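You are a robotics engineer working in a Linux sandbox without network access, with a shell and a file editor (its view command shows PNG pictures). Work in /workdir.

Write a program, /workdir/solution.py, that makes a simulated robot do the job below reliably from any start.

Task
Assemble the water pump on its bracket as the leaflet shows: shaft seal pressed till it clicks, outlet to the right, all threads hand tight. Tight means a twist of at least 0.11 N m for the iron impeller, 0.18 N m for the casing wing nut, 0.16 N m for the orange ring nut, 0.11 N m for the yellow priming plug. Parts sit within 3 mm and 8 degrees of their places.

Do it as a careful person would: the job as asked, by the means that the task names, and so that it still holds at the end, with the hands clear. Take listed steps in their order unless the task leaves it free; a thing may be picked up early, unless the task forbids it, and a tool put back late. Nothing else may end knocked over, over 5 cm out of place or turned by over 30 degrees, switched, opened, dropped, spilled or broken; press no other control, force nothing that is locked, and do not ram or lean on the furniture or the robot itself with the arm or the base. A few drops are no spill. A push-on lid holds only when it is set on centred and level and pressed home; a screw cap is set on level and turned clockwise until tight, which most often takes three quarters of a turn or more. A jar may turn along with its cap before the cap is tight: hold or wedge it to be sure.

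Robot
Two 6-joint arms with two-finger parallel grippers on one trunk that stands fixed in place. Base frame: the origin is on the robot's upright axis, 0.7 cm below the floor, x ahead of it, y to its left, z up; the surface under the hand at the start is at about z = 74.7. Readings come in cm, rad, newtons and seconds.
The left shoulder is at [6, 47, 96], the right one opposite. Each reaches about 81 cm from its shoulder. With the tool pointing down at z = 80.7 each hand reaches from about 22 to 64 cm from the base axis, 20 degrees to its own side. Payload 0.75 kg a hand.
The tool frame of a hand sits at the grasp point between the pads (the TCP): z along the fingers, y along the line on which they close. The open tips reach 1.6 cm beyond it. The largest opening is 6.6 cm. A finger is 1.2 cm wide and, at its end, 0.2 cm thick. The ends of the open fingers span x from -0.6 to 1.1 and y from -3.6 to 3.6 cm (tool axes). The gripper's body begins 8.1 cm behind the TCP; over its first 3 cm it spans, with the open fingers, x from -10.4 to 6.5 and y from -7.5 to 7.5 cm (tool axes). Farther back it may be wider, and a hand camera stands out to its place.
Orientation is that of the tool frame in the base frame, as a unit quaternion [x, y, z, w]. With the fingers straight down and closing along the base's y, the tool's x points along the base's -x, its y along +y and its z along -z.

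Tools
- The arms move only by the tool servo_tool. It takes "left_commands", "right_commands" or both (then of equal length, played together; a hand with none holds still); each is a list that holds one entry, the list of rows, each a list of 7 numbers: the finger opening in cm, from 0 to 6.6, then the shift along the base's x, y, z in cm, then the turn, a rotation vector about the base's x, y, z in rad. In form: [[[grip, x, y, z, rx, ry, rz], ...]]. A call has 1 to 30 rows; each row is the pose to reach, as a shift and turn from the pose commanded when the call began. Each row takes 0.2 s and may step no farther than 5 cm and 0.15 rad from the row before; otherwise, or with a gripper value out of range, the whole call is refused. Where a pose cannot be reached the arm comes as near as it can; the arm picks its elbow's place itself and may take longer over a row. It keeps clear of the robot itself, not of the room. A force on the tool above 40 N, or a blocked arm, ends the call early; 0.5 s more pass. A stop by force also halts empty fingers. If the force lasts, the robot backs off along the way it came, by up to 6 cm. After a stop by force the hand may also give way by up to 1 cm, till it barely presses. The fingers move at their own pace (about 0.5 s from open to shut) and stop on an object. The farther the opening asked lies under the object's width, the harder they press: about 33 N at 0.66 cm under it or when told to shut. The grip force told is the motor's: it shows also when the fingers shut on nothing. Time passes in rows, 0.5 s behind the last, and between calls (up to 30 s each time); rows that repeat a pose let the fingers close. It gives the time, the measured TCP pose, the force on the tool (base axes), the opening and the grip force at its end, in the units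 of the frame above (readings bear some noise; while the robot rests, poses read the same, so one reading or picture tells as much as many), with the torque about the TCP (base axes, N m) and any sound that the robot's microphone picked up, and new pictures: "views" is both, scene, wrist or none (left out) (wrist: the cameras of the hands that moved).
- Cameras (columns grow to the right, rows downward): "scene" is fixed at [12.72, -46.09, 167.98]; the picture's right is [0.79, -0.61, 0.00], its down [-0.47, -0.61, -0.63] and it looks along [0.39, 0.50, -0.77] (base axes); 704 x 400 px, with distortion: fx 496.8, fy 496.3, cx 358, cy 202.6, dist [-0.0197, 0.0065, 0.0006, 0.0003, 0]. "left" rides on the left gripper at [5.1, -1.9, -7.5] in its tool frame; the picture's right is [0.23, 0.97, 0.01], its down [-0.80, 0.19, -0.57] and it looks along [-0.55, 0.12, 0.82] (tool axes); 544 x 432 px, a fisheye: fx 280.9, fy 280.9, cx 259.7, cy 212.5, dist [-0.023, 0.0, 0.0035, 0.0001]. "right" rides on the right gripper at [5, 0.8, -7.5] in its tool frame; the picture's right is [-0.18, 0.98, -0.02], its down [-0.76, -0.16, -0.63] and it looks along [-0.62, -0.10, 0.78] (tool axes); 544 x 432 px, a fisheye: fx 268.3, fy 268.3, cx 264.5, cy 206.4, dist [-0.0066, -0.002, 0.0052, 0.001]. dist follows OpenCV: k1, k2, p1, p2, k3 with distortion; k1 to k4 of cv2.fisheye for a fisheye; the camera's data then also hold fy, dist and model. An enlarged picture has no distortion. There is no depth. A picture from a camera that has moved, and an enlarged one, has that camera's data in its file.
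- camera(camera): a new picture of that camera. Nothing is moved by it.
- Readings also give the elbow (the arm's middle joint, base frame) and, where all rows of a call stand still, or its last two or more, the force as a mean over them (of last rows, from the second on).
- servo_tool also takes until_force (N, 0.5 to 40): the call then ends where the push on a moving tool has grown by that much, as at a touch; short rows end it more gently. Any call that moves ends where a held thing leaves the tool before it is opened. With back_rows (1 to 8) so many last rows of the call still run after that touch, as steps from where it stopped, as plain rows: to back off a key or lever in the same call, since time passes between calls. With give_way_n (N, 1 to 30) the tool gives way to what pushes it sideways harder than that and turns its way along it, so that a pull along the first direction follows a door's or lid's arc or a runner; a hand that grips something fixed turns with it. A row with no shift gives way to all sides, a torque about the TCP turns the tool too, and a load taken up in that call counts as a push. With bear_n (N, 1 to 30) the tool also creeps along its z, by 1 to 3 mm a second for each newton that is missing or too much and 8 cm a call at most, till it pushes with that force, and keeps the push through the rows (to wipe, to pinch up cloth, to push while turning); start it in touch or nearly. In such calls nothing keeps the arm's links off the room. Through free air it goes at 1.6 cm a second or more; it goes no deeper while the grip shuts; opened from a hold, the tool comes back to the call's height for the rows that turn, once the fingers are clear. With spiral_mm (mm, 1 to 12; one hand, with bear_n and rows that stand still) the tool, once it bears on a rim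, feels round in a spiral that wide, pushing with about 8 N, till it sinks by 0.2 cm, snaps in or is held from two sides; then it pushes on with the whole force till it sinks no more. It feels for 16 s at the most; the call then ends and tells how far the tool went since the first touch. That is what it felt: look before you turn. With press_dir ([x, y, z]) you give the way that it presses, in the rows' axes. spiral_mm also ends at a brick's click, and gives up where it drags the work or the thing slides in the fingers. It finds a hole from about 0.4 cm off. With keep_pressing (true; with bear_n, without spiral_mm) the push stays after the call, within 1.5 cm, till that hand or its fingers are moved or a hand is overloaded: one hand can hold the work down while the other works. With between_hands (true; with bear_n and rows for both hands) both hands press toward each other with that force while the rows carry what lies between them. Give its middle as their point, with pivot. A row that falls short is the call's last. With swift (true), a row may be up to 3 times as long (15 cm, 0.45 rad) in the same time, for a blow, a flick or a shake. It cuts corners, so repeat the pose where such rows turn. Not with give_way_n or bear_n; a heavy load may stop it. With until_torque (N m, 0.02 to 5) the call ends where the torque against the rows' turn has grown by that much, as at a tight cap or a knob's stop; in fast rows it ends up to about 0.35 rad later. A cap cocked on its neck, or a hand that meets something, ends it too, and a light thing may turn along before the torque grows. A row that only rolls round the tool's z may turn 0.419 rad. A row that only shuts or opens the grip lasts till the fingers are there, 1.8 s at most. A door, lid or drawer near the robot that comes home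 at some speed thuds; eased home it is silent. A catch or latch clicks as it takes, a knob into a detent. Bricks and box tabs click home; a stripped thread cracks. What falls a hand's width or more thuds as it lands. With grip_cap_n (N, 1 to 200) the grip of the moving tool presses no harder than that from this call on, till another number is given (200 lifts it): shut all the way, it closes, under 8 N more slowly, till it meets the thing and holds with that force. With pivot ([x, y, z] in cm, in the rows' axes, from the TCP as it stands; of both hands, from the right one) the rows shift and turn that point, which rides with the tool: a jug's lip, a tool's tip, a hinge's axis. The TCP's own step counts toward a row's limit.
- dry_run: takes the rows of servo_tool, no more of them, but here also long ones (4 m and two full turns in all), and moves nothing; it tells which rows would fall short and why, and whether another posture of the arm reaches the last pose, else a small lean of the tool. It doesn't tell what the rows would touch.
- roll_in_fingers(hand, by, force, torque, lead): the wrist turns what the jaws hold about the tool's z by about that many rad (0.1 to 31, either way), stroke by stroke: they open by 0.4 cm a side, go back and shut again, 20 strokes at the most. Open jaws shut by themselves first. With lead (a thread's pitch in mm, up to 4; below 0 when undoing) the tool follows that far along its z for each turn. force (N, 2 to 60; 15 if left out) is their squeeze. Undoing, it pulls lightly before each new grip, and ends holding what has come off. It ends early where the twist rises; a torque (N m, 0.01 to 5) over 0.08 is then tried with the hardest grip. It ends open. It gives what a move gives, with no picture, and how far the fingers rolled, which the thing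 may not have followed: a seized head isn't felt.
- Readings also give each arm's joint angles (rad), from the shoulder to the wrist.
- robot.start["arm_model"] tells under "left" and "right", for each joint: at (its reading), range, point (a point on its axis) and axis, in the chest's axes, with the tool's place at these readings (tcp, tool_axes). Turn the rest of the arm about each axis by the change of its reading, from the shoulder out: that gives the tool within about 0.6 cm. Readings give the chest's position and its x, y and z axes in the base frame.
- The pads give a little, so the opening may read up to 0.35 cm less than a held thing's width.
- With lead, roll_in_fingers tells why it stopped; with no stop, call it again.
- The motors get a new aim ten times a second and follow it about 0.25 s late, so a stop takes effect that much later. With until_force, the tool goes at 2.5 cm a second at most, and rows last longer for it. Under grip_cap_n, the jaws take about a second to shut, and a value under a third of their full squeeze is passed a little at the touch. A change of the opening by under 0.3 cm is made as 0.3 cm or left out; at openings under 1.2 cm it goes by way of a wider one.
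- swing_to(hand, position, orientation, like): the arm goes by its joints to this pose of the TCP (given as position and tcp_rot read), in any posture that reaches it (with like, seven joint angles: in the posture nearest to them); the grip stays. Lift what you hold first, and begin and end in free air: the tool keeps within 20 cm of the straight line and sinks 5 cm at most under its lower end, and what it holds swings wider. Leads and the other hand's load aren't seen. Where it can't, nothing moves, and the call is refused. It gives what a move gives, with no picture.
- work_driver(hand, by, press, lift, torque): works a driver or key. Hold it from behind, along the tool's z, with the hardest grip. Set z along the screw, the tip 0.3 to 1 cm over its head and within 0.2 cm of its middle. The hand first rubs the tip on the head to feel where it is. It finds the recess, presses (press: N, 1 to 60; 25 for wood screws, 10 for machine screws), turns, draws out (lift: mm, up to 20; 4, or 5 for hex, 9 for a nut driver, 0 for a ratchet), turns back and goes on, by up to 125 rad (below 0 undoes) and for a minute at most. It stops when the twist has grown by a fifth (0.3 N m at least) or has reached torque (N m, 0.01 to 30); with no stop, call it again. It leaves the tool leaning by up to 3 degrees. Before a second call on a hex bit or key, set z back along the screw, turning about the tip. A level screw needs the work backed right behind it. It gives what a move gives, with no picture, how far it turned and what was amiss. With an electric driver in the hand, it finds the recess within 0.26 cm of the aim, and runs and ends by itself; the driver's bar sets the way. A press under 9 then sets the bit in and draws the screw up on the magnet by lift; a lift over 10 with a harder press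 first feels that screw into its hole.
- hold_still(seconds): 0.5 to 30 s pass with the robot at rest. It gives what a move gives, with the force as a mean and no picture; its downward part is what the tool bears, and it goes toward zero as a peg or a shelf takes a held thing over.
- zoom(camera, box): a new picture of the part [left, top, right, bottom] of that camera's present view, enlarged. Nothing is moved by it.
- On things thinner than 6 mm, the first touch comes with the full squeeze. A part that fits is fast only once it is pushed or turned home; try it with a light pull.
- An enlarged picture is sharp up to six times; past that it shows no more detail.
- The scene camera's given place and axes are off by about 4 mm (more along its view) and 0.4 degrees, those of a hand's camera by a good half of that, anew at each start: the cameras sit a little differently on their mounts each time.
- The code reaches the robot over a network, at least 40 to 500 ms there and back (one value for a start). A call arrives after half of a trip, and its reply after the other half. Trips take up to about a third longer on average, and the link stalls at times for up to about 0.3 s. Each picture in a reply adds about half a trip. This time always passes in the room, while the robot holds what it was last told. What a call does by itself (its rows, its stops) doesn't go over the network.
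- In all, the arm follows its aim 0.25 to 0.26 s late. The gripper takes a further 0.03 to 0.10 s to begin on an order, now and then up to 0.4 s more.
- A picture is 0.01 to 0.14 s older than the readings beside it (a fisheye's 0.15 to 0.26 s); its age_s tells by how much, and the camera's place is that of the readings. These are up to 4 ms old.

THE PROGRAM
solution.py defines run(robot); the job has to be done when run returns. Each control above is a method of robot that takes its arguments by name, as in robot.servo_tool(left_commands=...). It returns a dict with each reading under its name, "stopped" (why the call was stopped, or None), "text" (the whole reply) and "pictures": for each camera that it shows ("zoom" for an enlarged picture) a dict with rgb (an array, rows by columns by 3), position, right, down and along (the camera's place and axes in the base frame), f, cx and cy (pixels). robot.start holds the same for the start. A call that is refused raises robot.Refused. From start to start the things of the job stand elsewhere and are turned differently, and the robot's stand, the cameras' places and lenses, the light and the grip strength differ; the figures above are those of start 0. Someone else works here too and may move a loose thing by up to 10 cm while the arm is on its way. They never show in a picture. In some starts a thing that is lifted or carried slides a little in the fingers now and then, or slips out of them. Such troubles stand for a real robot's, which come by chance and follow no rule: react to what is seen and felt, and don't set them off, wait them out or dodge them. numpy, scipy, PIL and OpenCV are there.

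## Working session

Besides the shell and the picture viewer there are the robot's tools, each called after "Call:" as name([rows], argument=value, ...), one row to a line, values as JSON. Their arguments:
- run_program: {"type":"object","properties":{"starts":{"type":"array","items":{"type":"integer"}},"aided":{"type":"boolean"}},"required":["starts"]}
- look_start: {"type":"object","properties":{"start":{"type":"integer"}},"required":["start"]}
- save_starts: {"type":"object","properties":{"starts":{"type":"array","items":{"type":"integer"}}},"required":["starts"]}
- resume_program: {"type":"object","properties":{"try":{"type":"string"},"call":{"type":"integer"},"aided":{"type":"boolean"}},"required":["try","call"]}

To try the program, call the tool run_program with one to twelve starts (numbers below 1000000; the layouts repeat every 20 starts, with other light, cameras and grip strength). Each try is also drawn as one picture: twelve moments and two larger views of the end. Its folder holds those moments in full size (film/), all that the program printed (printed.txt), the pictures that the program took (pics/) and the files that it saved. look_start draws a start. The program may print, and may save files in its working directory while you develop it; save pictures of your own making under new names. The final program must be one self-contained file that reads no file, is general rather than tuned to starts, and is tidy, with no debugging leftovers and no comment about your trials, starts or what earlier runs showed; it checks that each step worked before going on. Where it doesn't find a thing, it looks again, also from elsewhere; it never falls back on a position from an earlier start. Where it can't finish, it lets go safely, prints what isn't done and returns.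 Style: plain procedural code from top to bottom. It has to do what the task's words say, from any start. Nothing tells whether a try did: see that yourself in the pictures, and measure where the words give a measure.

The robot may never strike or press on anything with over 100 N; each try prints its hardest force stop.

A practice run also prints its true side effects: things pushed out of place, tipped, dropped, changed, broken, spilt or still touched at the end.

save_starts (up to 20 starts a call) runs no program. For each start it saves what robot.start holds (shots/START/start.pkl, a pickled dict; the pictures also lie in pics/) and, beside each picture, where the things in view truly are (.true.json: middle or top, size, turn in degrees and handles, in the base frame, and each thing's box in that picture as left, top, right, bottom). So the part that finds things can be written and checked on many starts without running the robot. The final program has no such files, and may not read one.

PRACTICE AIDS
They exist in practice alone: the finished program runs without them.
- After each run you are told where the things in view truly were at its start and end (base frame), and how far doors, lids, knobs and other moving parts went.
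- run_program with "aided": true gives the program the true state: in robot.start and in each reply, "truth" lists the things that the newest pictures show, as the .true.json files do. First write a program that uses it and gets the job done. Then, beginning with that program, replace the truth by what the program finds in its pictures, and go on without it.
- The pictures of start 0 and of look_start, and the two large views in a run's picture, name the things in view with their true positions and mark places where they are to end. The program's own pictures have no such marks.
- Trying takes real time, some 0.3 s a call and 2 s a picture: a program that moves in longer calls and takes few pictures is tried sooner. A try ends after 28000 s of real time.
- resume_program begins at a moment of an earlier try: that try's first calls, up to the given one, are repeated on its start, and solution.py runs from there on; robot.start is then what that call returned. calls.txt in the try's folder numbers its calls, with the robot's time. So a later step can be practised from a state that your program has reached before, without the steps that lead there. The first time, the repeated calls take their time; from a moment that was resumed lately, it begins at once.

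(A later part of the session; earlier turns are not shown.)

```bash
cd /workdir/dev; cat src/40_plan.py src/45_handle.py
```

```text
# ---------------------------------------------------------------- choosing grips

ALL_ROUND = np.arange(24) * np.pi / 12


def pinch(height, width, depth, floor, directions=range(0, 180, 15), price=0.0, aside=0.0, tipped=0.0, along=0.0):
    """A way to hold a part: at that height and width, that deep between the fingers, which stay above the floor."""
    directions = np.radians(np.r_[directions, np.add(directions, 180)])
    return dict(height=height, width=width, depth=depth, floor=floor, directions=directions, price=price, aside=aside, tipped=tipped,
                along=along)


PINCHES = {
    "seal": [pinch(0.83, 2.45, 0.4, 0.28)],
    "shim": [pinch(0.1, 2.23, 0.1, -0.01)],
    "impeller": [pinch(2.05, 1.92, 0.45, 1.48)],
    "gasket": [pinch(0.15, 0.6, 0.15, -0.01, aside=side) for side in (4.9, -4.9)],
    "diffuser": [pinch(4.2, 3.04, 0.6, 3.4)],
    "neck ring": [*[pinch(0.32, 0.64, 0.22, 0.06, aside=side) for side in (1.92, -1.92)], pinch(0.32, 4.4, 0.22, 0.06, price=25.0)],
    "casing": [pinch(5.7, 4.0, 0.8, 4.5)],
    "wing nut": [pinch(0.6, 1.2, 0.3, 0.15, [-20, -10, 0, 10, 20]),
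                 *[pinch(0.6, 1.25, 0.3, 0.25, [-20, 20], 1.5, tipped=angle) for angle in (0.17, -0.17)],
                 pinch(1.05, 2.85, 0.55, 0.2, [90], 0.5), pinch(1.05, 2.8, 0.55, 0.2, [80, 100, 110], 1.0),
                 *[pinch(1.05, 2.85, 0.55, 0.3, [80, 100], 2.0, tipped=angle) for angle in (0.14, -0.14)]],
    "washer": [pinch(0.125, 2.2, 0.125, -0.01)],
    "plug": [pinch(2.25, 0.5, 0.5, 1.6, [0]), pinch(2.5, 0.5, 0.3, 1.6, [0], 1.0), pinch(2.25, 0.75, 0.5, 1.6, [-10, 10], 1.5),
             pinch(2.2, 2.18, 0.5, 1.6, [90], 1.0), pinch(2.2, 2.18, 0.5, 1.6, [80, 100], 1.5),
             pinch(1.28, 2.25, 0.4, -1, price=2.0),
             *[pinch(1.43, 2.85 + abs(angle), 0.3 - abs(angle), -1, [0, 90], 3.0 + 5 * abs(angle), tipped=side * QUARTER + angle)
               for side in (1, -1) for angle in (0, 0.33, -0.33)]],
    "valve": [pinch(1.7, 1.58, 0.45, 1.15)],
    "hose tail": [pinch(3.2, 2.4, 0.8, 0.6)],
    "ring nut": [pinch(1.1, 5.16, 0.6, 0.3)],
}
# more holds on a wing nut: by one wing, for one that lies on its side, and aslant the wings, which is steady only on the stud
CARRYING_PINCHES = [pinch(1.2, 0.25, 0.35, 0.75, [0], along=1.15), pinch(1.2, 0.25, 0.35, 0.75, [0], 1.5, along=-1.15),
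                    pinch(1.0, 2.8, 0.35, 0.2, [77, 103], 2.0), pinch(0.98, 2.85, 0.2, 0.2, [82, 90, 98], 2.5),
                    *[pinch(0.74, 1.5, 0.4, -1, [0], 4.0, tipped=side * 1.42) for side in (1, -1)]]
TURNING_PINCHES = [pinch(1.05, width, 0.55, 0.2, [direction], 2.0 + 5 * abs(angle), tipped=angle)
                   for direction, width in ((120, 2.6), (130, 2.25), (140, 1.7)) for angle in (0, 0.17, -0.17)]


@cache
def grips_of(kind, turning=False):
    """Tool poses in the part's own frame, the widths that they hold, and how poor they are."""
    size, found = ROOM["size"], []
    for way in PINCHES[kind] + (TURNING_PINCHES if turning else CARRYING_PINCHES) * (kind == "wing nut"):
        direction, lean = combinations(way["directions"], np.r_[-3.1:-1.25:0.2, -1.2:1.25:0.1, 1.3:3.2:0.2])
        sine = abs(np.sin(lean))
        too_low = np.maximum(way["depth"] * np.maximum(np.cos(lean), 0) + 0.5 * sine - way["height"] + way["floor"], 0)
        to_corner = np.minimum(too_low / (sine + 1e-6), 1.3 * sine)
        spot = TIP + np.c_[to_corner * np.sign(lean), np.full(len(lean), way["aside"] * size), too_low - to_corner * sine - way["depth"]]
        tools = (spin(2, direction) @ frame(shift=np.array([way["along"], 0, way["height"]]) * size) @ spin(0, way["tipped"])
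                 @ spin(1, np.pi - lean) @ frame(shift=-spot))
        points = gripper_points(way["width"] * size + 0.2)
        fits = distance_to(kind, np.eye(4), carry_points(tools, points[points[:, 2] > -4][::2])).min(1) > -0.02
        found.append((tools[fits], np.full(fits.sum(), way["width"] * size), way["price"] + 6 * (to_corner * sine)[fits]))
    return [np.concatenate(column) for column in zip(*found)]


def grip_costs(hand, kind, pose, lift=1.5):
    """For each grip on the part at that pose, how awkward it is there and that much higher, the things around it aside."""
    tools, widths = pose @ grips_of(kind)[0], grips_of(kind)[1]
    lowest = skin_of(kind, pose)[:, 2].min()
    tips = carry_points(tools, [TIP])[:, 0, 2] - (abs(tools[:, 2, 0]) + (widths + 0.5) * abs(tools[:, 2, 1])) / 2
    corners = np.vstack([piece["corners"].reshape(-1, 3) for piece in SHAPES["gripper"]])
    fine = ((tools[:, 2, 2] < -0.3) & (abs(tools[:, 2, 1]) < 0.45) & (tips > lowest - 0.17)
            & (carry_points(tools, corners)[..., 2].min(1) > np.clip(lowest, ROOM["bench"], ROOM["bench"] + 1) + 0.5))
    costs = np.full(len(tools), np.inf)
    costs[fine] = (np.maximum(strain(hand, tools[fine]), strain(hand, shifted(tools[fine], lift * UP)))
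                   + 1.5 * np.arccos(-tools[fine, 2, 2].clip(-1)) ** 2 + 12 * tools[fine, 2, 1] ** 2)
    if kind == "casing":
        over = overreach(hand, tools)
        costs += np.where(over < 3, 0.5 * over ** 2, 1.5 * over if lift < 2 else np.inf)
    return costs


def overreach(hand, tools):
    """By how much the arm is stretched farther than is good for lifting the heavy casing."""
    reach = norm(tools[..., :2, 3] - ARM[hand]["shoulder"][:2], axis=-1)
    return np.maximum(0.435 * reach + 0.565 * norm(wrist_offset(hand, tools), axis=-1) - 58.7, 0)


def free_spots(name):
    """The best empty places on the bench that both hands reach."""
    spots = np.column_stack(combinations(np.arange(29, 43, 1.5), np.arange(-15, 15.1, 1.5), [ROOM["bench"] + 1]))
    stretch = np.max([norm(spots[:, :2] - ARM[hand]["shoulder"][:2], axis=1) for hand in HANDS], axis=0)
    merit = np.minimum(room_at(spots, name, 14) - radius_of(kind_of(name)), 7) - 0.2 * norm(spots[:, :2] - [34, 0], axis=1)
    return spots[np.argsort(3 * np.maximum(stretch - 65, 0) * (name == "casing") - merit)[:40]] - UP


def resting_poses(name):
    """Poses in which the part can be set down on an empty place, to be taken anew; from a small tilt it rights itself."""
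    kind, pose = BODY[name]["kind"], BODY[name]["pose"]
    tilt = tilt_of(pose)
    tilts = [0, *[0.55, -0.55] * bool(tilt > 0.8)] * (kind != "plug") + [1.7, -1.7] * bool(tilt > (2.3 if kind == "plug" else 1.9))
    lies = [frame(shift=-middle_of(kind, pose)) @ pose] * bool(tilt > 0.8) + list(spin(0, tilts))
    turns = np.concatenate([frame(np.outer(ALL_ROUND[::2], UP), -UP * skin_of(kind, lie)[:, 2].min()) @ lie
                            for lie in lies or [np.eye(4)]])
    poses = frame(shift=free_spots(name)) @ turns[:, None]
    room = np.array([room_at(skin_of(kind, places)[:, ::3], name, 0.8).min(1) for places in poses])
    return poses[np.arange(len(poses)), room.argmax(1)][room.max(1) > room.max() - 0.3]


def staleness(name, tools):
    """For each tool pose, how like it is to those with which the part has been tried before."""
    return sum(np.maximum(1 - norm((tools - tried) * [0.9, 0.9, 0.9, 0.2], axis=(1, 2)), 0)
               for other, tried in PAST["grips"] if other == name)


def plan_carry(name, seats, askew=0.0):
    """The part's next move, to a seat or to a stop on the bench: its cost, the hand, the grip and its width, and the goal."""
    kind, lying = BODY[name]["kind"], BODY[name]["pose"]
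    pose = turned(lying, middle_of(kind, lying), askew)
    tools, widths, prices = grips_of(kind)
    goals = np.concatenate([seats, resting_poses(name)])
    clear_at = SEATS[kind].entry + 0.4 if kind == "neck ring" else 0.7 * SEATS[kind].down
    ends = np.concatenate([shifted(seats, clear_at * UP), goals[len(seats):]])
    taking = np.array([grip_costs(hand, kind, pose) for hand in HANDS]) + prices + 3 * staleness(name, pose @ tools)
    giving = np.array([[grip_costs(hand, kind, goal, SEATS[kind].entry + 0.7) for hand in HANDS] for goal in goals])
    if kind == "wing nut":    # held other than by one wing, it tips over in the fingers when it meets the stud
        giving[:len(seats)] += 4.5 * (widths > 0.4)
        taking += 30 * abs(askew) * (widths > 2)
    elif kind in TIGHT:
        giving[:len(seats)] += sum(np.minimum(np.roll(giving[:len(seats)], back, 0), 4) for back in (1, 2, 3, 4)) / 4
    known = {}

    def cramped(place, grip):
        tool = place @ tools[grip]
        key = (np.round(tool, 2) + 0.0).tobytes(), widths[grip]
        if key not in known:
            known[key] = price_of(crowding(shifted(tool, np.outer([0, 1.2, 2.5], UP)), widths[grip] + [0, 0.8], name).max())
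            if known[key] < 20:
                screens = standing(name) + gripper_solids(shifted(tool, UP / 2), widths[grip])[:2]
                seen = in_sight(skin_of(kind, place)[::9] + UP / 2, carry_points(tool, [5, 0, -7.5]) + UP / 2, screens)
                known[key] += 6 * (1 - seen.mean()) ** 2
        return known[key]

    onward = np.zeros(len(goals))
    for stop in range(len(seats), len(goals)):
        cost = cheapest(giving[:len(seats)] + giving[stop] + prices,
                        lambda seat, _, grip: cramped(ends[seat], grip) + cramped(goals[stop], grip), 12)[1]
        onward[stop] = bool(len(seats)) * (3 + min(cost, 30)) + 0.3 * tilt_of(goals[stop]) ** 3
    index, cost = cheapest(giving + taking + onward[:, None, None],
                           lambda goal, _, grip: cramped(pose, grip) + (cramped(pose, grip) < 20 and cramped(ends[goal], grip)), 3000)
    if len(seats): say('plan', name, askew, index and (HANDS[index[1]], bool(index[0] < len(seats)), np.degrees(np.pi - tilt_of(np.array([pose, goals[index[0]]]) @ tools[index[2]])).round(), widths[index[2]].round(1)), cost, 'checks', len(known))
    goal, side, grip = index or (0, 0, 0)
    return cost + 15 * abs(askew), HANDS[side], inv(lying) @ pose @ tools[grip], widths[grip] + 2 * abs(askew), goals[goal]


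def choose_move(name, seats):
    """Plan the part's next move; one that lies awkwardly may be gripped askew, so that the fingers turn it into line."""
    move = plan_carry(name, seats)
    if move[0] > 12 and (tilt_of(BODY[name]["pose"]) > 0.3 or kind_of(name) in WINGED):
        move = min([move, *(plan_carry(name, seats, askew) for askew in (0.25, -0.25, 0.55, -0.55))], key=itemgetter(0))
    return move


# ---------------------------------------------------------------- taking and setting down

STIFFNESS = np.array([43.0, 265, 600, 600, 600, 600])    # of the joints, in N m per rad


def squeeze(hand, opening):
    play(hand, [ARM[hand]["aim"]] * 2, opening)


def same_turn(kind, pose, like):
    """The pose turned about the part's own axis, as far as that changes nothing, to be nearest the other one."""
    turn = inv(pose) @ like
    angle = np.arctan2(turn[1, 0] - turn[0, 1], turn[0, 0] + turn[1, 1])
    return pose @ spin(2, angle - wrapped(angle, 2 * np.pi if kind == "casing" else np.pi if kind in WINGED else 1e-6))


def sway_of(view, screen):
    """How far from its known place the pump shows in this picture."""
    return fit(assembly(), [view], np.repeat([0.001, 0.08], 3), [screen], (6, 3, 1.5))[0]


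def sight(hand, name, reach, on_pump=False):
    """Measure anew where the part is. Returns whether it was seen."""
    body = BODY[name]
    kind, old = body["kind"], body["pose"]
    view = close_up(hand, skin_of(kind, old), reach + 0.6 + on_pump)
    if on_pump:
        view["pose"] = inv(sway_of(view, (kind, old))) @ view["pose"]
    guesses = turned(old, middle_of(kind, old), np.arange(-3, 5) * np.pi / 8 if kind in WINGED else 0.0)
    others = [(other["kind"], other["pose"]) for other in BODY.values() if other is not body]
    pose, likeness = recognise(kind, guesses, [view], [reach, reach, 0.25 if on_pump else 0.12], others)
    if not on_pump or likeness < -0.1: say('sight', name, twist_between(old, same_turn(kind, pose, old)) * [57, 57, 57, 10, 10, 10], likeness)
    show('sight', view, [(kind, pose)], standing(name))
    seen = likeness > (-0.22 if on_pump else -0.15)
    if seen:
        body["pose"] = same_turn(kind, pose, old)
    return seen


def levelled(pose):
    """The pose stood upright if it nearly is."""
    return frame(UP * yaw_of(pose), pose[:3, 3]) if tilt_of(pose) < 0.08 else pose


def depth_of(body, tool):
    """How far the finger tips are below the top of the part."""
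    return skin_of(body["kind"], body["pose"])[:, 2].max() - carry_points(tool, TIP)[2]


def way_out(hand, name):
    """The shift that a gripped part needs before it can be lifted: out from under the pump's overhangs, or nearer to the arm."""
    kind, pose, tool = BODY[name]["kind"], BODY[name]["pose"], tool_pose(hand)
    offset, skin = (middle_of(kind, pose) - BODY["bracket"]["pose"][:3, 3]) * [1, 1, 0], skin_of(kind, pose)[::2]
    if kind == "gasket" and norm(offset) < 1.3:
        return -1.3 * offset
    if kind == "casing" and norm(offset) > 8 and overreach(hand, tool) > 1.5:
        shifts = -overreach(hand, tool) * spin(2, heading(hand, tool[:3, 3]) + np.array([0, 0.3, -0.3, 0.6, -0.6]))[:, :3, 0]
        return max(shifts, key=lambda shift: room_at(np.vstack([skin + shift / 2, skin + shift]), name, 1.0).min())
    column = np.vstack(skin + np.arange(1, 10, 0.5)[:, None, None] * UP)
    shifts = np.outer(np.arange(0, 4.1, 0.5), unit(offset)) * (pose[2, 3] < ROOM["bench"] + 2)
    return max(shifts, key=lambda shift: min(0.6, *(distance_to(*piece, column + shift).min() for piece in assembly())))


def take(hand, name, grip, width):
    """Go to the part, grip it and lift it."""
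    body = BODY[name]
    kind = body["kind"]
    thin = kind in ("shim", "washer") or kind == "wing nut" and tilt_of(body["pose"]) > 1
    soft = kind == "neck ring"
    above = depth_of(body, body["pose"] @ grip) + 0.6
    travel(hand, raised(hand, levelled(body["pose"]) @ grip, above + 1.2), width + 1.0)
    for reach, height in ((0.8, above), (0.25, min(above, 0.45))):
        seen = sight(hand, name, reach)
        goal = levelled(body["pose"]) @ grip
        if not seen or norm(twist_between(tool_pose(hand), goal)[:3]) > 0.45:
            raise Setback(f"the {name} is not where it was")
        if sink(hand, shifted(goal, height * UP), 0.5) > 0.6 and bearing(hand, 4):
            raise Setback(f"something bars the way to the {name}")
        settle(hand, shifted(goal, height * UP), 0.08)
    for last in (False, False, True):
        if sink(hand, shifted(goal, -(0.05 + 0.15 * thin) * UP), 0.2) > 0.1 * thin - 0.28 or last:
            break
        say('overshot', tip_miss(hand, goal) * 10)
        rise(hand, 1.2)
    say('at grip', tip_miss(hand, goal) * 10, LINK['readings'][hand + '_contact_force'][2])
    squeeze(hand, (width - 0.33) * soft)
    say('gap', gap_of(hand), width, LINK['readings'][hand + '_gripper_force'])
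    if shut_on_nothing(hand) or gap_of(hand) > width + 0.3:
        raise Setback(f"the fingers have missed the {name}")
    held, shift = inv(tool_pose(hand)) @ levelled(body["pose"]), way_out(hand, name)
    if shift.any():
        say('way out', shift)
        follow(hand, joints_for(hand, shifted(tool_pose(hand), 0.7 * UP + np.outer([0.2, 1], shift))), pace=1.0)
    if "force" in rise(hand, 2.5) or shut_on_nothing(hand):
        raise Setback(f"the {name} does not come up")
    body.update(hand=hand, held=held)
    if kind != "gasket":
        watch(hand)


def watch(hand, seat=None):
    """Measure how the part sits in the fingers and, given its seat, where that is from this posture."""
    body, tool = load_of(hand), tool_pose(hand)
    kind, pose = body["kind"], tool @ body["held"]
    view = close_up(hand, np.vstack([skin_of(kind, pose), skin_of(kind, pose if seat is None else seat)]), 1.0)
    found, likeness = recognise(kind, pose, [view], [0.6 if kind == "neck ring" else 0.3] * 2 + [0.3], assembly(), 0.1)
    if likeness < -0.05:
        hinge = tool @ frame(shift=TIP)
        guesses = [turned(hinge @ spin(1, tilt) @ inv(hinge) @ pose, hinge[:3, 3], turn)
                   for tilt, turn in zip(*combinations(np.arange(-0.8, 0.9, 0.2), [-0.35, 0, 0.35]))]
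        slipped, better = recognise(kind, guesses, [view], [0.8, 0.8, 0.8], assembly(), 0.15, 4)
        if better > likeness + 0.03:
            found, likeness = slipped, better
    found = same_turn(kind, fit([(kind, found)], [view], np.repeat([0.05, 0.1], 3), assembly(), (2, 1.2))[0] @ found, pose)
    play_left = max(distance_to(*finger, skin_of(kind, found)).min() for finger in gripper_solids(tool, gap_of(hand))[:2])
    change = twist_between(body['held'], inv(tool) @ found) * [57, 57, 57, 10, 10, 10]; show('watch', view, [(kind, found)], assembly())
    if seat is None or likeness < -0.25 or play_left > 0.45: say('watch', change.round(1), likeness, play_left)
    if likeness < -0.25 or play_left > 0.45 or shut_on_nothing(hand):
        raise Setback(f"the {kind} is not seen in the fingers")
    body.update(pose=found, held=inv(tool) @ found)
    if seat is None:
        return None
    seen = sway_of(view, (kind, found)) @ seat
    say('watch', change.round(1), likeness, 'sway', ((seen - seat)[:3, 3] * 10).round(1), 'off', (twist_between(seen, found) * [57, 57, 57, 10, 10, 10]).round(1))
    if kind == "plug" and in_sight(skin_of("washer", BODY["washer"]["pose"]), view["pose"][:3, 3],
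                                   [(kind, found), *hands_in(view)]).mean() > 0.5:
        if not (sight(hand, "washer", 0.4, True) and on_guide("washer", 0.45)):
            raise Setback("the washer has shifted")
        say('washer', (BODY["washer"]["pose"] - seats_of('washer')[0])[:3, 3] * 10)
    return seen


def let_go(hand, opening=None):
    """Open the fingers, by default just as far as the held part needs."""
    body = load_of(hand)
    if body:
        body.update(hand=None, pose=tool_pose(hand) @ body["held"])
    squeeze(hand, opening or gap_of(hand) + {"neck ring": 0.75, "gasket": 0.5}.get(body and body["kind"], 1.0))


def set_down(hand, goal):
    body = load_of(hand)
    tool = goal @ inv(body["held"])
    travel(hand, raised(hand, tool, 1.2))
    sink(hand, shifted(tool, -0.3 * UP), 0.25, 0.3)
    let_go(hand)
    rise(hand, depth_of(body, tool_pose(hand)) + 2)


def wiggle(hand):
    """Let the finger tips feel round in a small spiral."""
    angles, radii = np.arange(29) * np.pi / 4, np.interp(np.arange(29), [0, 18, 25, 28], [0.03, 0.14, 0.14, 0])
    turns = frame(spin(2, angles)[:, :3, 0] * radii[:, None] / (TOOL_LENGTH + TIP[2]))
    play(hand, ARM[hand]["aim"] @ frame(shift=-TOOL_LENGTH * UP) @ turns @ frame(shift=TOOL_LENGTH * UP))


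def insert(hand, name, seat):
    """Lower the held part over its guide until it is down and centred."""
    body = BODY[name]
    _, entry, enough, lowest = np.multiply(SEATS[body["kind"]], ROOM["size"])

    def tool_for(above):
        lead = (BODY["washer"]["pose"] - seat)[:3, 3] * [1, 1, 0] if name == "plug" and above > 0.8 else 0
        tool = shifted(seen, above * UP + lead) @ inv(body["held"])
        if tool[2, 2] > -0.25 or norm(wrist_offset(hand, tool)) > 60 or crowding(shifted(tool, 1.2 * UP), gap_of(hand), name) > 1.2:
            raise Setback(f"the {name} has turned in the fingers")
        return tool

    seen, height = seat, entry
    travel(hand, raised(hand, tool_for(lowest), height + 1.5 - lowest))
    seen = watch(hand, seat)
    for count in range(12):
        follow(hand, joints_for(hand, tool_for(height + 0.8)), pace=1.0)
        sink(hand, tool_for(height + 0.35), 0.3)
        seen = shifted(watch(hand, seat), spin(2, 2.4 * count)[:3, 0] * 0.015 * max(count - 3, 0) * (height > enough))
        settle(hand, tool_for(height + 0.2), 0.05, 8)
        say('aligned', (tip_miss(hand, tool_for(height)) * 10).round(1))
        for above in [above for above in (height - 0.25, height - 0.5) if above > lowest + 0.25] + [lowest]:
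            goal = tool_for(above)
            if sink(hand, goal, *((0.15, 0.7) if above > height - 0.6 else (0.3, 0.4))) > max(0.1, enough - above):
                before = tip_miss(hand, goal)
                wiggle(hand)
                say('wiggle', above, before * 10, tip_miss(hand, goal) * 10, LINK['readings'][hand + '_contact_force'][2])
            ended = above == lowest or tip_miss(hand, goal)[2] < -0.2
            if ended or body["kind"] == "wing nut":
                say('down', (tip_miss(hand, tool_for(lowest)) * 10).round(1), LINK['readings'][hand + '_contact_force'], near_truth(body))
                seen = watch(hand, seat)
            if ended or tilt_of(body["pose"]) > 0.12:
                break
        *aside, height = (body["pose"] - seen)[:3, 3]
        if height < enough and tilt_of(body["pose"]) < 0.2 and norm(aside) < CENTRED.get(name, 0.8) * (0.6 + 0.05 * count):
            return
        if tilt_of(body["pose"]) > 0.12:
            height = entry
    raise Setback(f"the {name} does not go on")


def lay_gasket(hand, seat):
    """Lower the limp gasket between the studs, land its far side beyond the lip and draw it back against it."""
    tool = seat @ inv(BODY["gasket"]["held"])
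    across = unit((seat[:3, 3] - carry_points(tool, TIP)) * [1, 1, 0])
    travel(hand, raised(hand, tool, 7.5 + DROOP))
    for height, lead, step in ((6.3 + DROOP, 0.1, 0.5), (1 + DROOP, 0.25, 0.7), (DROOP, 0.4, 0.3), (1.4, 0.1, 0.25), (0.9, 0, 0.25)):
        goal = raised(hand, shifted(tool, lead * across), height)
        sink(hand, goal, step)
        say('gasket', height, tip_miss(hand, goal) * 10, near_truth(dict(BODY['gasket'], pose=seat)))
        if shut_on_nothing(hand):
            raise Setback("the gasket has slipped out")
        if height == 1 + DROOP:
            tool = sway_of(close_up(hand, skin_of("gasket", seat), 1.0), ("gasket", shifted(seat, DROOP * UP))) @ tool


def clicked():
    return LINK["heard"].endswith(("snap", "click"))


def press_home(hand):
    """Bear down on the held part, each time harder or a little to another side, until it is heard to snap in."""
    aim, joints, tip = ARM[hand]["aim"], joints_now(hand), frame(shift=TIP)
    levers = twist_between(forward(hand, joints) @ tip, forward(hand, joints + 1e-4 * np.eye(6)) @ tip)[:, 3:] / 1e-2
    for count, force in enumerate((20, 20, 23, 23, 26, 26, 29, 32)):
        push = spin(2, joints[0] + 2.4 * (count - 1))[:3, :3] @ [-5 * (count > 0), 0, -force]
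        shares = np.interp(np.arange(28), [0, 15, 19, 26], [0, 1, 1, 0])
        if play(hand, forward(hand, inverse(hand, aim) + np.outer(shares, levers @ push / STIFFNESS))):
            play(hand, aim)
        say('press', force, LINK['heard'], LINK['readings'][hand + '_position'], LINK['readings'][hand + '_contact_force'])
        if clicked():
            return
        rise(hand, 0.5)
        play(hand, aim)
    raise Setback("the seal has not clicked")


def nudge_gasket(seat):
    """Push the gasket off the lip: set the shut fingers beside it where it stands out, and open them."""
    body = BODY["gasket"]
    tools, _, prices = grips_of("gasket")
    off = (body["pose"] - seat)[:3, 3] * [1, 1, 0]
    outward = unit((carry_points(seat @ tools, [TIP])[:, 0] - seat[:3, 3]) * [1, 1, 0])
    goals = shifted(seat @ tools, outward * (0.8 + norm(off)) + 0.06 * UP)
    costs = np.array([grip_costs(hand, "gasket", seat) for hand in HANDS]) + prices + 30 * (1 - outward @ unit(off))
    index, cost = cheapest(costs, lambda _, grip: price_of(
        crowding(shifted(goals[grip], np.outer([0.4, 2, 4], UP)), [0, 1.2], "gasket").max()))
    if cost > 25:
        raise Setback("no finger gets beside the gasket")
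    hand, goal = HANDS[index[0]], goals[index[1]]
    travel(hand, raised(hand, goal, 1.5), 0)
    sink(hand, goal, 0.3)
    for _ in range(8):
        if 0.12 < norm(tip_miss(hand, goal) * [1, 1, 2]) < 1:
            trim(hand, goal)
    say('nudge', hand, off * 10, cost, tip_miss(hand, goal) * 10)
    squeeze(hand, 1.0 + 2 * norm(off))
    squeeze(hand, 0)
    rise(hand, 5, FULL_OPEN / 4)
    return hand
```

```bash
cd /workdir/dev; cat src/50_screw.py src/60_job.py; cat devtail.py e10.py
```

```text
# ---------------------------------------------------------------- threads

NOTCH = np.pi / 36    # strokes are planned in steps of this angle
TIGHT = {"impeller": 0.11, "wing nut": 0.18, "plug": 0.11, "ring nut": 0.16}    # N m
MARGIN = 0.13    # by how much a single reading of the twist has to be higher


def free_opening(kind):
    """The opening at which the fingers can turn round the part."""
    return grips_of(kind)[1][abs(grips_of(kind)[0][:, 2, 1]) < 0.1].max() + 1.0


def idle_turns(kind):
    """For each grip, through what angle it may slip before it drives the part by its wings."""
    tools, widths, _ = grips_of(kind, True)
    ahead = tools[:, 0, 1] * tools[:, 1, 1]
    return np.maximum(0.9 - ahead * np.where(widths > 1.5, 6, 1), 0) * (widths > 1) * (kind in WINGED)


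def stroke_lengths(hand, name, place):
    """For each turn of the part at that place and each grip, through what angle the hand can turn it clockwise."""
    tools, widths, _ = grips_of(kind_of(name), True)
    poses = (frame(np.outer(NOTCH * np.arange(72), UP), place + 0.15 * UP)[:, None] @ tools).reshape(-1, 4, 4)
    _, first, same = np.unique(np.round(poses.reshape(-1, 16), 3) + 0.0, axis=0, return_index=True, return_inverse=True)
    fine = (strain(hand, shifted(poses[first], UP)) < 2.5) & (poses[first, 2, 2] < -0.52) & (abs(poses[first, 2, 1]) < 0.2)
    fine[fine] = crowding(poses[first[fine]], free_opening(kind_of(name)), name) < 0.85
    for width in set(widths):
        own = fine & (widths[first % len(tools)] == width)
        fine[own] = crowding(poses[first[own]], width, name) < 0.85
    fine = fine[same].reshape(72, -1)
    return NOTCH * (np.cumprod([np.roll(fine, back, 0) for back in range(37)], 0).sum(0) - 1)


def regrip(hand, body, goal, width):
    """Shut the fingers anew on a part that sits on its thread. Returns whether they hold it as they should."""
    opening, ends = free_opening(body["kind"]), np.array([tool_pose(hand), goal])
    way = forward(hand, np.linspace(*inverse(hand, ends), 20))
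    tips = np.linspace(*carry_points(ends, [TIP])[:, 0], 20) + np.outer(np.interp(range(20), [0, 2, 14, 19], [0.4, 0.9, 0.9, 0.7]), UP)
    if norm(tip_miss(hand, goal)) > 1.5 or follow(hand, joints_for(hand, shifted(way, tips - carry_points(way, [TIP])[:, 0])), opening, trust=0.6):
        travel(hand, raised(hand, goal, depth_of(body, goal) + 1), opening)
    sink(hand, shifted(goal, 0.12 * UP), 0.4)
    settle(hand, goal, 0.13, 5)
    if norm(twist_between(tool_pose(hand), goal) * [4, 4, 4, 1, 1, 1]) > 0.9:
        say('REGRIP off', twist_between(tool_pose(hand), goal) * [57, 57, 57, 10, 10, 10])
        return False
    before = tip_miss(hand, goal)
    reckon_aim(hand)
    squeeze(hand, 0)
    say('regrip', before * 10, tip_miss(hand, goal) * 10, gap_of(hand), width)
    if (1.2 if body["kind"] == "wing nut" else width) - 0.5 < gap_of(hand) < width + 0.4:
        body.update(hand=hand, held=inv(goal) @ body["pose"])
    else:
        say('REGRIP failed', gap_of(hand), width, tip_miss(hand, goal) * 10)
        squeeze(hand, opening)
    return body["hand"] == hand


def stroke(hand, body, angle, pace, press):
    """Turn the held part clockwise about its upright axis and let go under load. Returns the twist that it stood."""
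    axis, gap = body["pose"][:3, 3], gap_of(hand)
    way = turned(shifted(body["pose"] @ inv(body["held"]), -press * UP), axis, np.linspace(0, -angle, 30))
    way = way[:max([4, *np.flatnonzero(strain(hand, way) < np.inf) + 1])]
    held_up = "torque" in follow(hand, joints_for(hand, way[1:]), pace=pace, trust=0.0, until_torque=TIGHT[body["kind"]] + MARGIN)
    if held_up:
        follow(hand, joints_for(hand, turned(tool_pose(hand), axis, -0.08)), trust=0.0)
    say('twist', hand, round(np.degrees(angle)), 'lean', round(np.degrees(np.pi - tilt_of(way[0]))), 'err', (twist_between(way[-1], tool_pose(hand)) * [57, 57, 57, 10, 10, 10]).round(1), 'Fz', LINK['readings'][hand + '_contact_force'][2], 'Mz', LINK['readings'][hand + '_moment'][2], 'gap', gap, gap_of(hand))
    twist = (LINK["readings"][hand + "_moment"][2] + MARGIN * held_up) * (gap_of(hand) > gap - 0.35)
    let_go(hand, free_opening(body["kind"]))
    body["pose"] = frame(UP * yaw_of(body["pose"]), axis)
    return twist


def screw_home(hand, name, seat):
    """Turn the part down its thread, stroke by stroke, until it is tight. Returns the hand that did it."""
    body, axis = BODY[name], seat[:3, 3]
    kind = body["kind"]
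    tools, widths, prices = grips_of(kind, True)
    lengths = np.array([stroke_lengths(own, name, axis) for own in HANDS])
    gains = 2 * np.sqrt(np.clip(lengths - idle_turns(kind), 0, 1.6)) + 0.3 * lengths
    merits = np.where(lengths > 0, gains - 0.4 * prices - 1.5 * (np.pi - tilt_of(tools)) ** 2, -np.inf)
    say('strokes', np.degrees(lengths.max(2).max(1)), 'least', np.degrees((lengths - idle_turns(kind)).max(2).min(1)))
    twists, firm, unseen = [0.1], 0, 0
    for _ in range(90):
        height, notch = max(body["pose"][2, 3] - axis[2], 0), round(yaw_of(body["pose"]) / NOTCH) % 72
        body["pose"] = frame(UP * yaw_of(body["pose"]), axis + height * UP)
        if body["hand"]:
            side, grip = HANDS.index(hand), norm(tools - inv(body["held"]), axis=(1, 2)).argmin()
        else:
            choices = merits[:, notch] + 0.7 * np.array([[own == hand] for own in HANDS])
            if choices.max() == -np.inf:
                raise Setback(f"no grip can turn the {name}")
            side, grip = np.unravel_index(choices.argmax(), choices.shape)
            hand = HANDS[side]
        firm_before, firm, slow = firm, 0, height < 0.25
        press = 0.45 if len(twists) == 1 and not body["hand"] else 0.15    # until the thread has caught, the part can be lifted off
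        if body["hand"] or regrip(hand, body, turned(body["pose"], axis, -0.03) @ tools[grip], widths[grip]):
            twists.append(stroke(hand, body, np.clip(lengths[side, notch, grip], 0.2, 1.8 if slow else 3.1), 0.5 if slow else 1.0, press))
            spare = twists[-1] - np.median(twists[:12]) - TIGHT[kind]
            firm = (firm_before + 1 + 2 * spare / MARGIN) * (spare > 0)
        if not sight(hand, name, 0.1, True):
            rise(hand, depth_of(body, tool_pose(hand)) + 1.5)
            unseen += not sight(hand, name, 0.3, True)
        say('TORQUE', twists[-1] - np.median(twists[:12]), firm, 'height', body['pose'][2, 3] - axis[2], 'tilt', round(np.degrees(tilt_of(body['pose']))), 'yaw', round(np.degrees(yaw_of(body['pose']))), near_truth(body))
        if unseen > 1 or not on_guide(name):
            raise Setback(f"the {name} is not on its thread")
        if firm >= 3 and body["pose"][2, 3] - axis[2] < min(0.15 + 0.02 * firm, 0.35):
            return hand
        if abs(wrapped(yaw_of(body["pose"]) - notch * NOTCH, np.pi if slow else 2 * np.pi)) < 0.2:
            merits[side] -= 0.3 * (norm(tools - tools[grip], axis=(1, 2)) < 0.6) + 0.3 * (abs(widths - widths[grip]) < 0.1)
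    raise Setback(f"the {name} does not get tight")


# ---------------------------------------------------------------- the job

# A seat's height over the flange; and over that seat, where the part meets its guide, the highest at which it is down,
# and how far it is lowered.
Seat = namedtuple("Seat", "height entry down lowest")
SEATS = {"seal": Seat(0, 2.5, 0.6, 0.25), "shim": Seat(1.16, 1.34, 0.85, 0), "impeller": Seat(1.4, 1.14, 0.85, 0),
         "gasket": Seat(0, 4.5, 1.2, 0.9), "diffuser": Seat(0, 2.8, 0.2, -0.2), "neck ring": Seat(3.2, 1.77, 2.05, 1.72),
         "casing": Seat(0.3, 5.7, 0.3, -0.2), "wing nut": Seat(4.6, 1.4, 1.15, 0.7), "washer": Seat(4.63, 0.1, 0.3, 0),
         "plug": Seat(3.72, 1.13, 0.68, 0), "valve": Seat(6.31, 0.72, 0.3, -0.2), "hose tail": Seat(7.33, 1.25, 0.3, -0.2),
         "ring nut": Seat(5.96, 4.03, 0.98, 0)}
PATIENCE = 7200    # s after which no new step is begun
NO_SEATS = np.zeros((0, 4, 4))
CENTRED = {"gasket": 0.13, "neck ring": 0.22, "washer": 0.28}    # parts that are let go unguided: how far off centre they may lie


def seats_of(name):
    """The poses in which the part may end."""
    kind = kind_of(name)
    place = UP * SEATS[kind].height + (PORT * [1, 1, 0] if kind in ("washer", "plug") else 0)
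    if kind == "wing nut":
        place = carry_points(spin(2, STUD_ANGLES[int(name[-1]) - 1]), place + [STUD_CIRCLE, 0, 0])
    return BODY["bracket"]["pose"] @ frame(np.outer([0] if kind == "casing" else ALL_ROUND, UP), place * ROOM["size"])


def on_guide(name, reach=0.3):
    """Whether the part stands upright over its seat, as low as it gets by itself; deep on a thread it cannot be otherwise."""
    kind, pose = BODY[name]["kind"], BODY[name]["pose"]
    *aside, height = (pose - seats_of(name)[0])[:3, 3]
    leeway = np.clip(SEATS[kind].down - height, 0, 0.3) * (kind in TIGHT)
    return norm(aside) < reach + leeway and -0.5 < height < SEATS[kind].down + 0.1 and tilt_of(pose) < 0.25 + leeway


def in_place(name):
    """Whether the part, as it was last seen, sits level in its seat."""
    pose, seat = BODY[name]["pose"], seats_of(name)[0]
    *aside, height = (pose - seat)[:3, 3]
    return (norm(aside) < CENTRED.get(name, 0.25) and height < 0.3 and tilt_of(pose) < 0.025 + 0.1 * (name != "gasket")
            and (name != "casing" or abs(wrapped(yaw_of(pose) - yaw_of(seat))) < 0.1))


def carry(name, seats=NO_SEATS):
    """Take the part to one of the seats and return the hand that holds it there, or else set it down on an empty place."""
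    cost, hand, grip, width, goal = choose_move(name, seats)
    if cost > 55:
        raise Setback(f"no grip reaches the {name}")
    PAST["grips"].append((name, BODY[name]["pose"] @ grip))
    take(hand, name, grip, width)
    if any(np.allclose(goal, seat) for seat in seats):
        LINK["heard"] = ""
        if name == "gasket":
            lay_gasket(hand, goal)
        else:
            insert(hand, name, goal)
        return hand
    set_down(hand, goal)
    look_again(name)
    return None


def confirm(hand, name, seat):
    """Draw the hand back and see whether the part sits in its place."""
    body = BODY[name]
    rise(hand, max(depth_of(body, tool_pose(hand)) + 2.5, 0.5))
    if name in ("gasket", "neck ring"):
        squeeze(hand, 3 if name == "gasket" else FULL_OPEN)
        body["pose"] = seat
    if not sight(hand, name, 0.4, True):
        raise Setback(f"the {name} is not seen in its place")
    say('SEATED', name, (twist_between(seat, body['pose']) * [57, 57, 0, 10, 10, 10]).round(1), near_truth(body))
    return in_place(name)


def mount(name):
    """Take the part one move further: to a stop on the bench, or into its place, made fast and seen to sit there."""
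    body, seat = BODY[name], seats_of(name)[0]
    kind = body["kind"]
    if kind in TIGHT and on_guide(name) or kind == "gasket" and on_guide(name, 0.7) or in_place(name) and (kind != "seal" or clicked()):
        hand = min(HANDS, key=lambda hand: norm((tool_pose(hand) - seat)[:3, 3]))
    elif not (hand := carry(name, seats_of(name))):
        return
    elif kind == "seal":
        press_home(hand)
    elif kind == "wing nut":
        let_go(hand)
        confirm(hand, name, seat)
    if kind in TIGHT:
        hand = screw_home(hand, name, seat)
    elif body["hand"]:
        let_go(hand)
    for _ in range(8):
        if confirm(hand, name, seat) or kind in TIGHT:
            place = body["pose"] if kind == "washer" else seat
            body.update(mounted=True, pose=frame(UP * yaw_of(body["pose"] if kind in WINGED else seat), place[:3, 3]))
            return
        if kind != "gasket" or not on_guide(name, 0.7):
            break
        hand = nudge_gasket(seat)
    raise Setback(f"the {name} does not sit in its place")


def cost_if(name, supposed, planner=choose_move):
    """How hard the part would be to take if other parts were at the supposed poses."""
    actual = {other: BODY[other] for other in supposed if other in BODY and other != name}
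    BODY.update({other: dict(body, pose=supposed[other]) for other, body in actual.items()})
    cost = planner(name, NO_SEATS)[0]
    BODY.update(actual)
    return min(cost, 60)


def hindrances(name):
    """Loose parts that are better moved first: they bar the way to this one, or the growing pump would bar the way to them."""
    def near(other):
        return [part for part in left_over()[1:] if part in BODY and norm((BODY[part]["pose"] - BODY[other]["pose"])[:3, 3]) < 20]

    seats, cost = seats_of(name), cost_if(name, {})
    found = [other for other in near(name) if cost > 15 and cost_if(name, {other: np.eye(4)}) + cost_if(other, {}) < cost - 8]
    if name == "seal" or name == "casing" and np.allclose(choose_move(name, seats)[-1], seats[0]):
        inner = {part: seats_of(part)[0] for part in ORDER[:ORDER.index("casing")]}
        pump = inner | {part: seats_of(part)[0] for part in ("casing", "hose tail")}
        for other in [other for other in near("bracket") if ORDER.index(other) > ORDER.index("casing")]:
            now = cost_if(other, {})
            if now < cost_if(other, pump, plan_carry) - 2 and (name == "casing" or now > 18 or now < cost_if(other, inner) - 1.5):
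                found.append(other)
    return found


def look_again(name):
    """Forget the part unless a close look finds it where it is thought to be."""
    PAST["places"][name] = BODY[name]["pose"][:3, 3]
    inspect(name, BODY.pop(name)["pose"], 2)


def find_again(name):
    """Look for a lost part from all sides of the place where it last was, and then all over the bench."""
    pump = BODY["bracket"]["pose"][:3, 3]
    point = np.r_[PAST["places"].get(name, pump)[:2], ROOM["bench"] + 2]
    views = [snapshot(look_at(point, 7, wish=np.array([np.cos(angle), np.sin(angle), 1.8])))
             for angle in len(PAST["mistakes"]) + ALL_ROUND[::4]]
    if name in PAST["places"] and (search_bench([name], views, point)
                                   or norm(point - pump) < 12 and search(name, views, places_on_pump(name, views), True)):
        return
    for hand in HANDS:
        park(hand)
    views += survey("left") + survey("right")
    if not (search_bench([name], views) or search(name, views, places_on_pump(name, views), True)):
        raise Setback(f"the {name} is not to be seen")
    ROOM["edges"] = raised_edges(views)
    map_obstacles()


def lay_down(hand, name):
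    """Lift the held part off the pump and put it on the bench."""
    held = BODY[name]["held"]
    BODY[name]["pose"] = tool_pose(hand) @ held
    if not rise(hand, SEATS[kind_of(name)].entry + 1):
        places = resting_poses(name)
        tools = places @ inv(held)
        set_down(hand, places[np.argmin(strain(hand, tools) + tools[:, 2, 2] + 3 * crowding(tools, gap_of(hand), name) ** 2)])


def free_hands():
    """Put down what is held, unless it is on its thread, and draw both hands up."""
    for name, body in BODY.items():
        if body["hand"] and not shut_on_nothing(body["hand"]) and not (body["kind"] in TIGHT and on_guide(name)):
            attempt(lay_down, body["hand"], name)
    for hand in HANDS:
        if load_of(hand) or tool_pose(hand)[2, 3] < ROOM["bench"] + 20:
            let_go(hand)
            rise(hand, 4)


def check_washer():
    """The washer lies loose until the plug is through it: unless the plug may hide it, see that it is still in its place."""
    if "plug" in BODY and norm((BODY["plug"]["pose"] - seats_of("plug")[0])[:3, 3]) > 1.0:
        look_again("washer")
        if "washer" in BODY:
            BODY["washer"]["mounted"] = on_guide("washer", 0.38)


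def attempt(step, *arguments):
    """Carry out a step; tell if it goes wrong. Returns whether it worked."""
    try:
        step(*arguments)
    except Exception as trouble:
        say('SETBACK', trouble, '' if isinstance(trouble, Setback) else 'Error ' + traceback.format_exc())
        return False
    return True


def assemble():
    """Mount the parts in the leaflet's order; after a setback, look where things are and try anew."""
    tries = dict.fromkeys(ORDER, 0)
    while (due := left_over()) and tries[due[0]] < 12 and LINK["readings"]["t"] < PATIENCE:
        name, step = due[0], mount
        if missing := [other for other in due if other not in BODY and (other == name or not tries[other])]:
            name, step = missing[0], find_again
        elif movable := [other for other in hindrances(name) if tries[other] < 3]:
            name, step = movable[0], carry
        tries[name] += 1
        dump(f'{name} {step.__name__}')
        worked = attempt(step, name)
        if not worked:
            attempt(free_hands)
            if name in BODY:
                attempt(look_again, name)
        if name == due[0] == "plug" and (step is find_again or not worked):
            attempt(check_washer)


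def left_over():
    return [name for name in ORDER if not BODY.get(name, {}).get("mounted")]


def run(robot):
    begin(robot)
    try:
        if any(attempt(take_stock) for _ in range(3)):
            assemble()
    finally:
        attempt(free_hands)
        for hand in HANDS:
            attempt(park, hand)
        print("Not mounted: " + ", ".join(left_over()) if left_over() else "The pump is assembled.")


# ---------------------------------------------------------------- dev only
import pickle, time, traceback, sys, os, resource, copy
np.set_printoptions(precision=2, suppress=True, linewidth=170)
DEV = dict(n=0, t0=time.time(), log=None, truth={}, pics=0)
_command = command
def command(name, **arguments):
    reply = _command(name, **arguments)
    DEV['n'] += 1
    DEV['pics'] += len(reply.get('pictures') or {})
    if reply.get('truth'): DEV['truth'] = reply['truth']
    if DEV['log']:
        slim = {k: v for k, v in reply.items() if k != 'pictures'}
        slim['pictures'] = {c: {a: b for a, b in p.items() if a != 'rgb'} for c, p in (reply.get('pictures') or {}).items()}
        pickle.dump((DEV['n'], name, arguments, slim), DEV['log']); DEV['log'].flush()
    return reply
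def say(*a):
    line = ' '.join(f'{x:.2f}' if isinstance(x, float) else str(x) for x in a)
    if DEV.get('out'):
        DEV['out'].write(f"[{DEV['n']} c{time.process_time():.0f}] {line}\n"); DEV['out'].flush()
    else: print(line)
def pack(v):
    return dict({k: x for k, x in v.items() if k not in ('rgb', 'soft', 'energy', 'flat')}, jpg=cv2.imencode('.png', v['rgb'])[1])
_run = run
def run(robot):
    DEV['log'] = open('log.pkl', 'wb'); DEV['out'] = open('out.txt', 'w'); DEV['truth'] = robot.start.get('truth')
    pickle.dump(robot.start, DEV['log'])
    try:
        experiment(robot)
    except BaseException:
        say(traceback.format_exc()); print(traceback.format_exc()[-400:])
    print(f"real {time.time()-DEV['t0']:.0f} cpu {time.process_time():.0f} pics {DEV['pics']} mem {resource.getrusage(0).ru_maxrss//1024}")

def draw(v, solids, screens=(), col=(255, 0, 255), im=None, count=1200):
    im = v['rgb'].copy() if im is None else im
    for p in visible_edges(solids, v, screens, count)[1]: cv2.circle(im, tuple((p * 16).round().astype(int)), 10, col, -1, cv2.LINE_AA, 4)
    return im
KINDS={'brass shim':'shim','cream diffuser':'diffuser','red neck ring':'neck ring','check valve':'valve','grey hose tail':'hose tail','green plug washer':'washer','shaft seal':'seal','iron impeller':'impeller','orange ring nut':'ring nut','large casing gasket':'gasket','blue pump casing':'casing','casing wing nut':'wing nut','yellow priming plug':'plug'}

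_as_view = as_view
def as_view(camera, picture): return dict(_as_view(camera, picture), n=DEV['n'])
def slim(v): return {k: x for k, x in v.items() if k not in ('rgb', 'soft', 'energy', 'flat')}
def show(tag, view, solids, screens=()):
    if DEV['log']:
        with open('shows.pkl', 'ab') as f: pickle.dump((tag, slim(view), solids, screens, ROOM['size']), f)
def dump(tag):
    R = dict(ROOM, views=[slim(v) for v in ROOM.get('views', [])])
    pickle.dump((ARM, R, BODY, DEV['n']), open(f"state_{DEV['n']}.pkl", 'wb')); say('STATE', tag)
def restore(robot, path):
    A, R, B, DEV['n'] = pickle.load(open(path, 'rb')); ARM.update(A); ROOM.update(R); BODY.clear(); BODY.update(B); LINK.update(robot=robot, readings=robot.start, heard="")
def tail(r): return ' | '.join(l[:130] for l in r['text'].split('\n') if (l.startswith(('heard', 'stopped', 'note')) or ':' not in l[:24]) and 'joints allow' not in l)
def true_of(word): return [(t['centre'], t.get('turn'), t.get('size')) for t in (DEV['truth'] or []) if word in t['name']]
def near_truth(body):
    T = [t for t in (DEV['truth'] or []) if KINDS.get(t['name']) == body['kind']]
    t = min(T, key=lambda t: norm(body['pose'][:3, 3] - t['centre']), default=None)
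    return (t['centre'], t.get('yaw'), t.get('tilt')) if t else ''
def auto_restore(robot, pattern):
    import glob
    def miss(path):
        A = pickle.load(open(path, 'rb'))[0]
        return sum(norm(A[h]['aim'][:3, 3] - robot.start[h + '_position']) for h in HANDS)
    path = min((p for q in pattern.split() for p in glob.glob('/workdir/runs/' + q.replace(':', '_start').replace('=', '/state_') + '.pkl')), key=miss)
    restore(robot, path); say('restored', path)
def step(f, name):
    if name not in BODY: attempt(find_again, name)
    dump(f'{name} {f.__name__}')
    if not attempt(f, name):
        attempt(free_hands)
        if name in BODY: attempt(look_again, name)
        return False
    return True
def pic(tag, hand, point, r):
    show(tag, close_up(hand, point, r), [])
_attempt = attempt
FAILS = {}
def attempt(step, *arguments):
    try: ok = _attempt(step, *arguments)
    except Exception:
        say('Error', traceback.format_exc()); ok = False
    if not ok and step in (mount, find_again):
        name = arguments[0]; FAILS[name] = FAILS.get(name, 0) + 1
        if FAILS[name] >= 6 and name != 'casing':
            say('SETBACK SKIPPED', name); print('skipped', name); _attempt(free_hands); ORDER.remove(name)
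            if name == 'washer': ORDER.remove('plug')
    return ok
def experiment(robot):
    global PATIENCE
    PATIENCE = 5500
    _run(robot)
```

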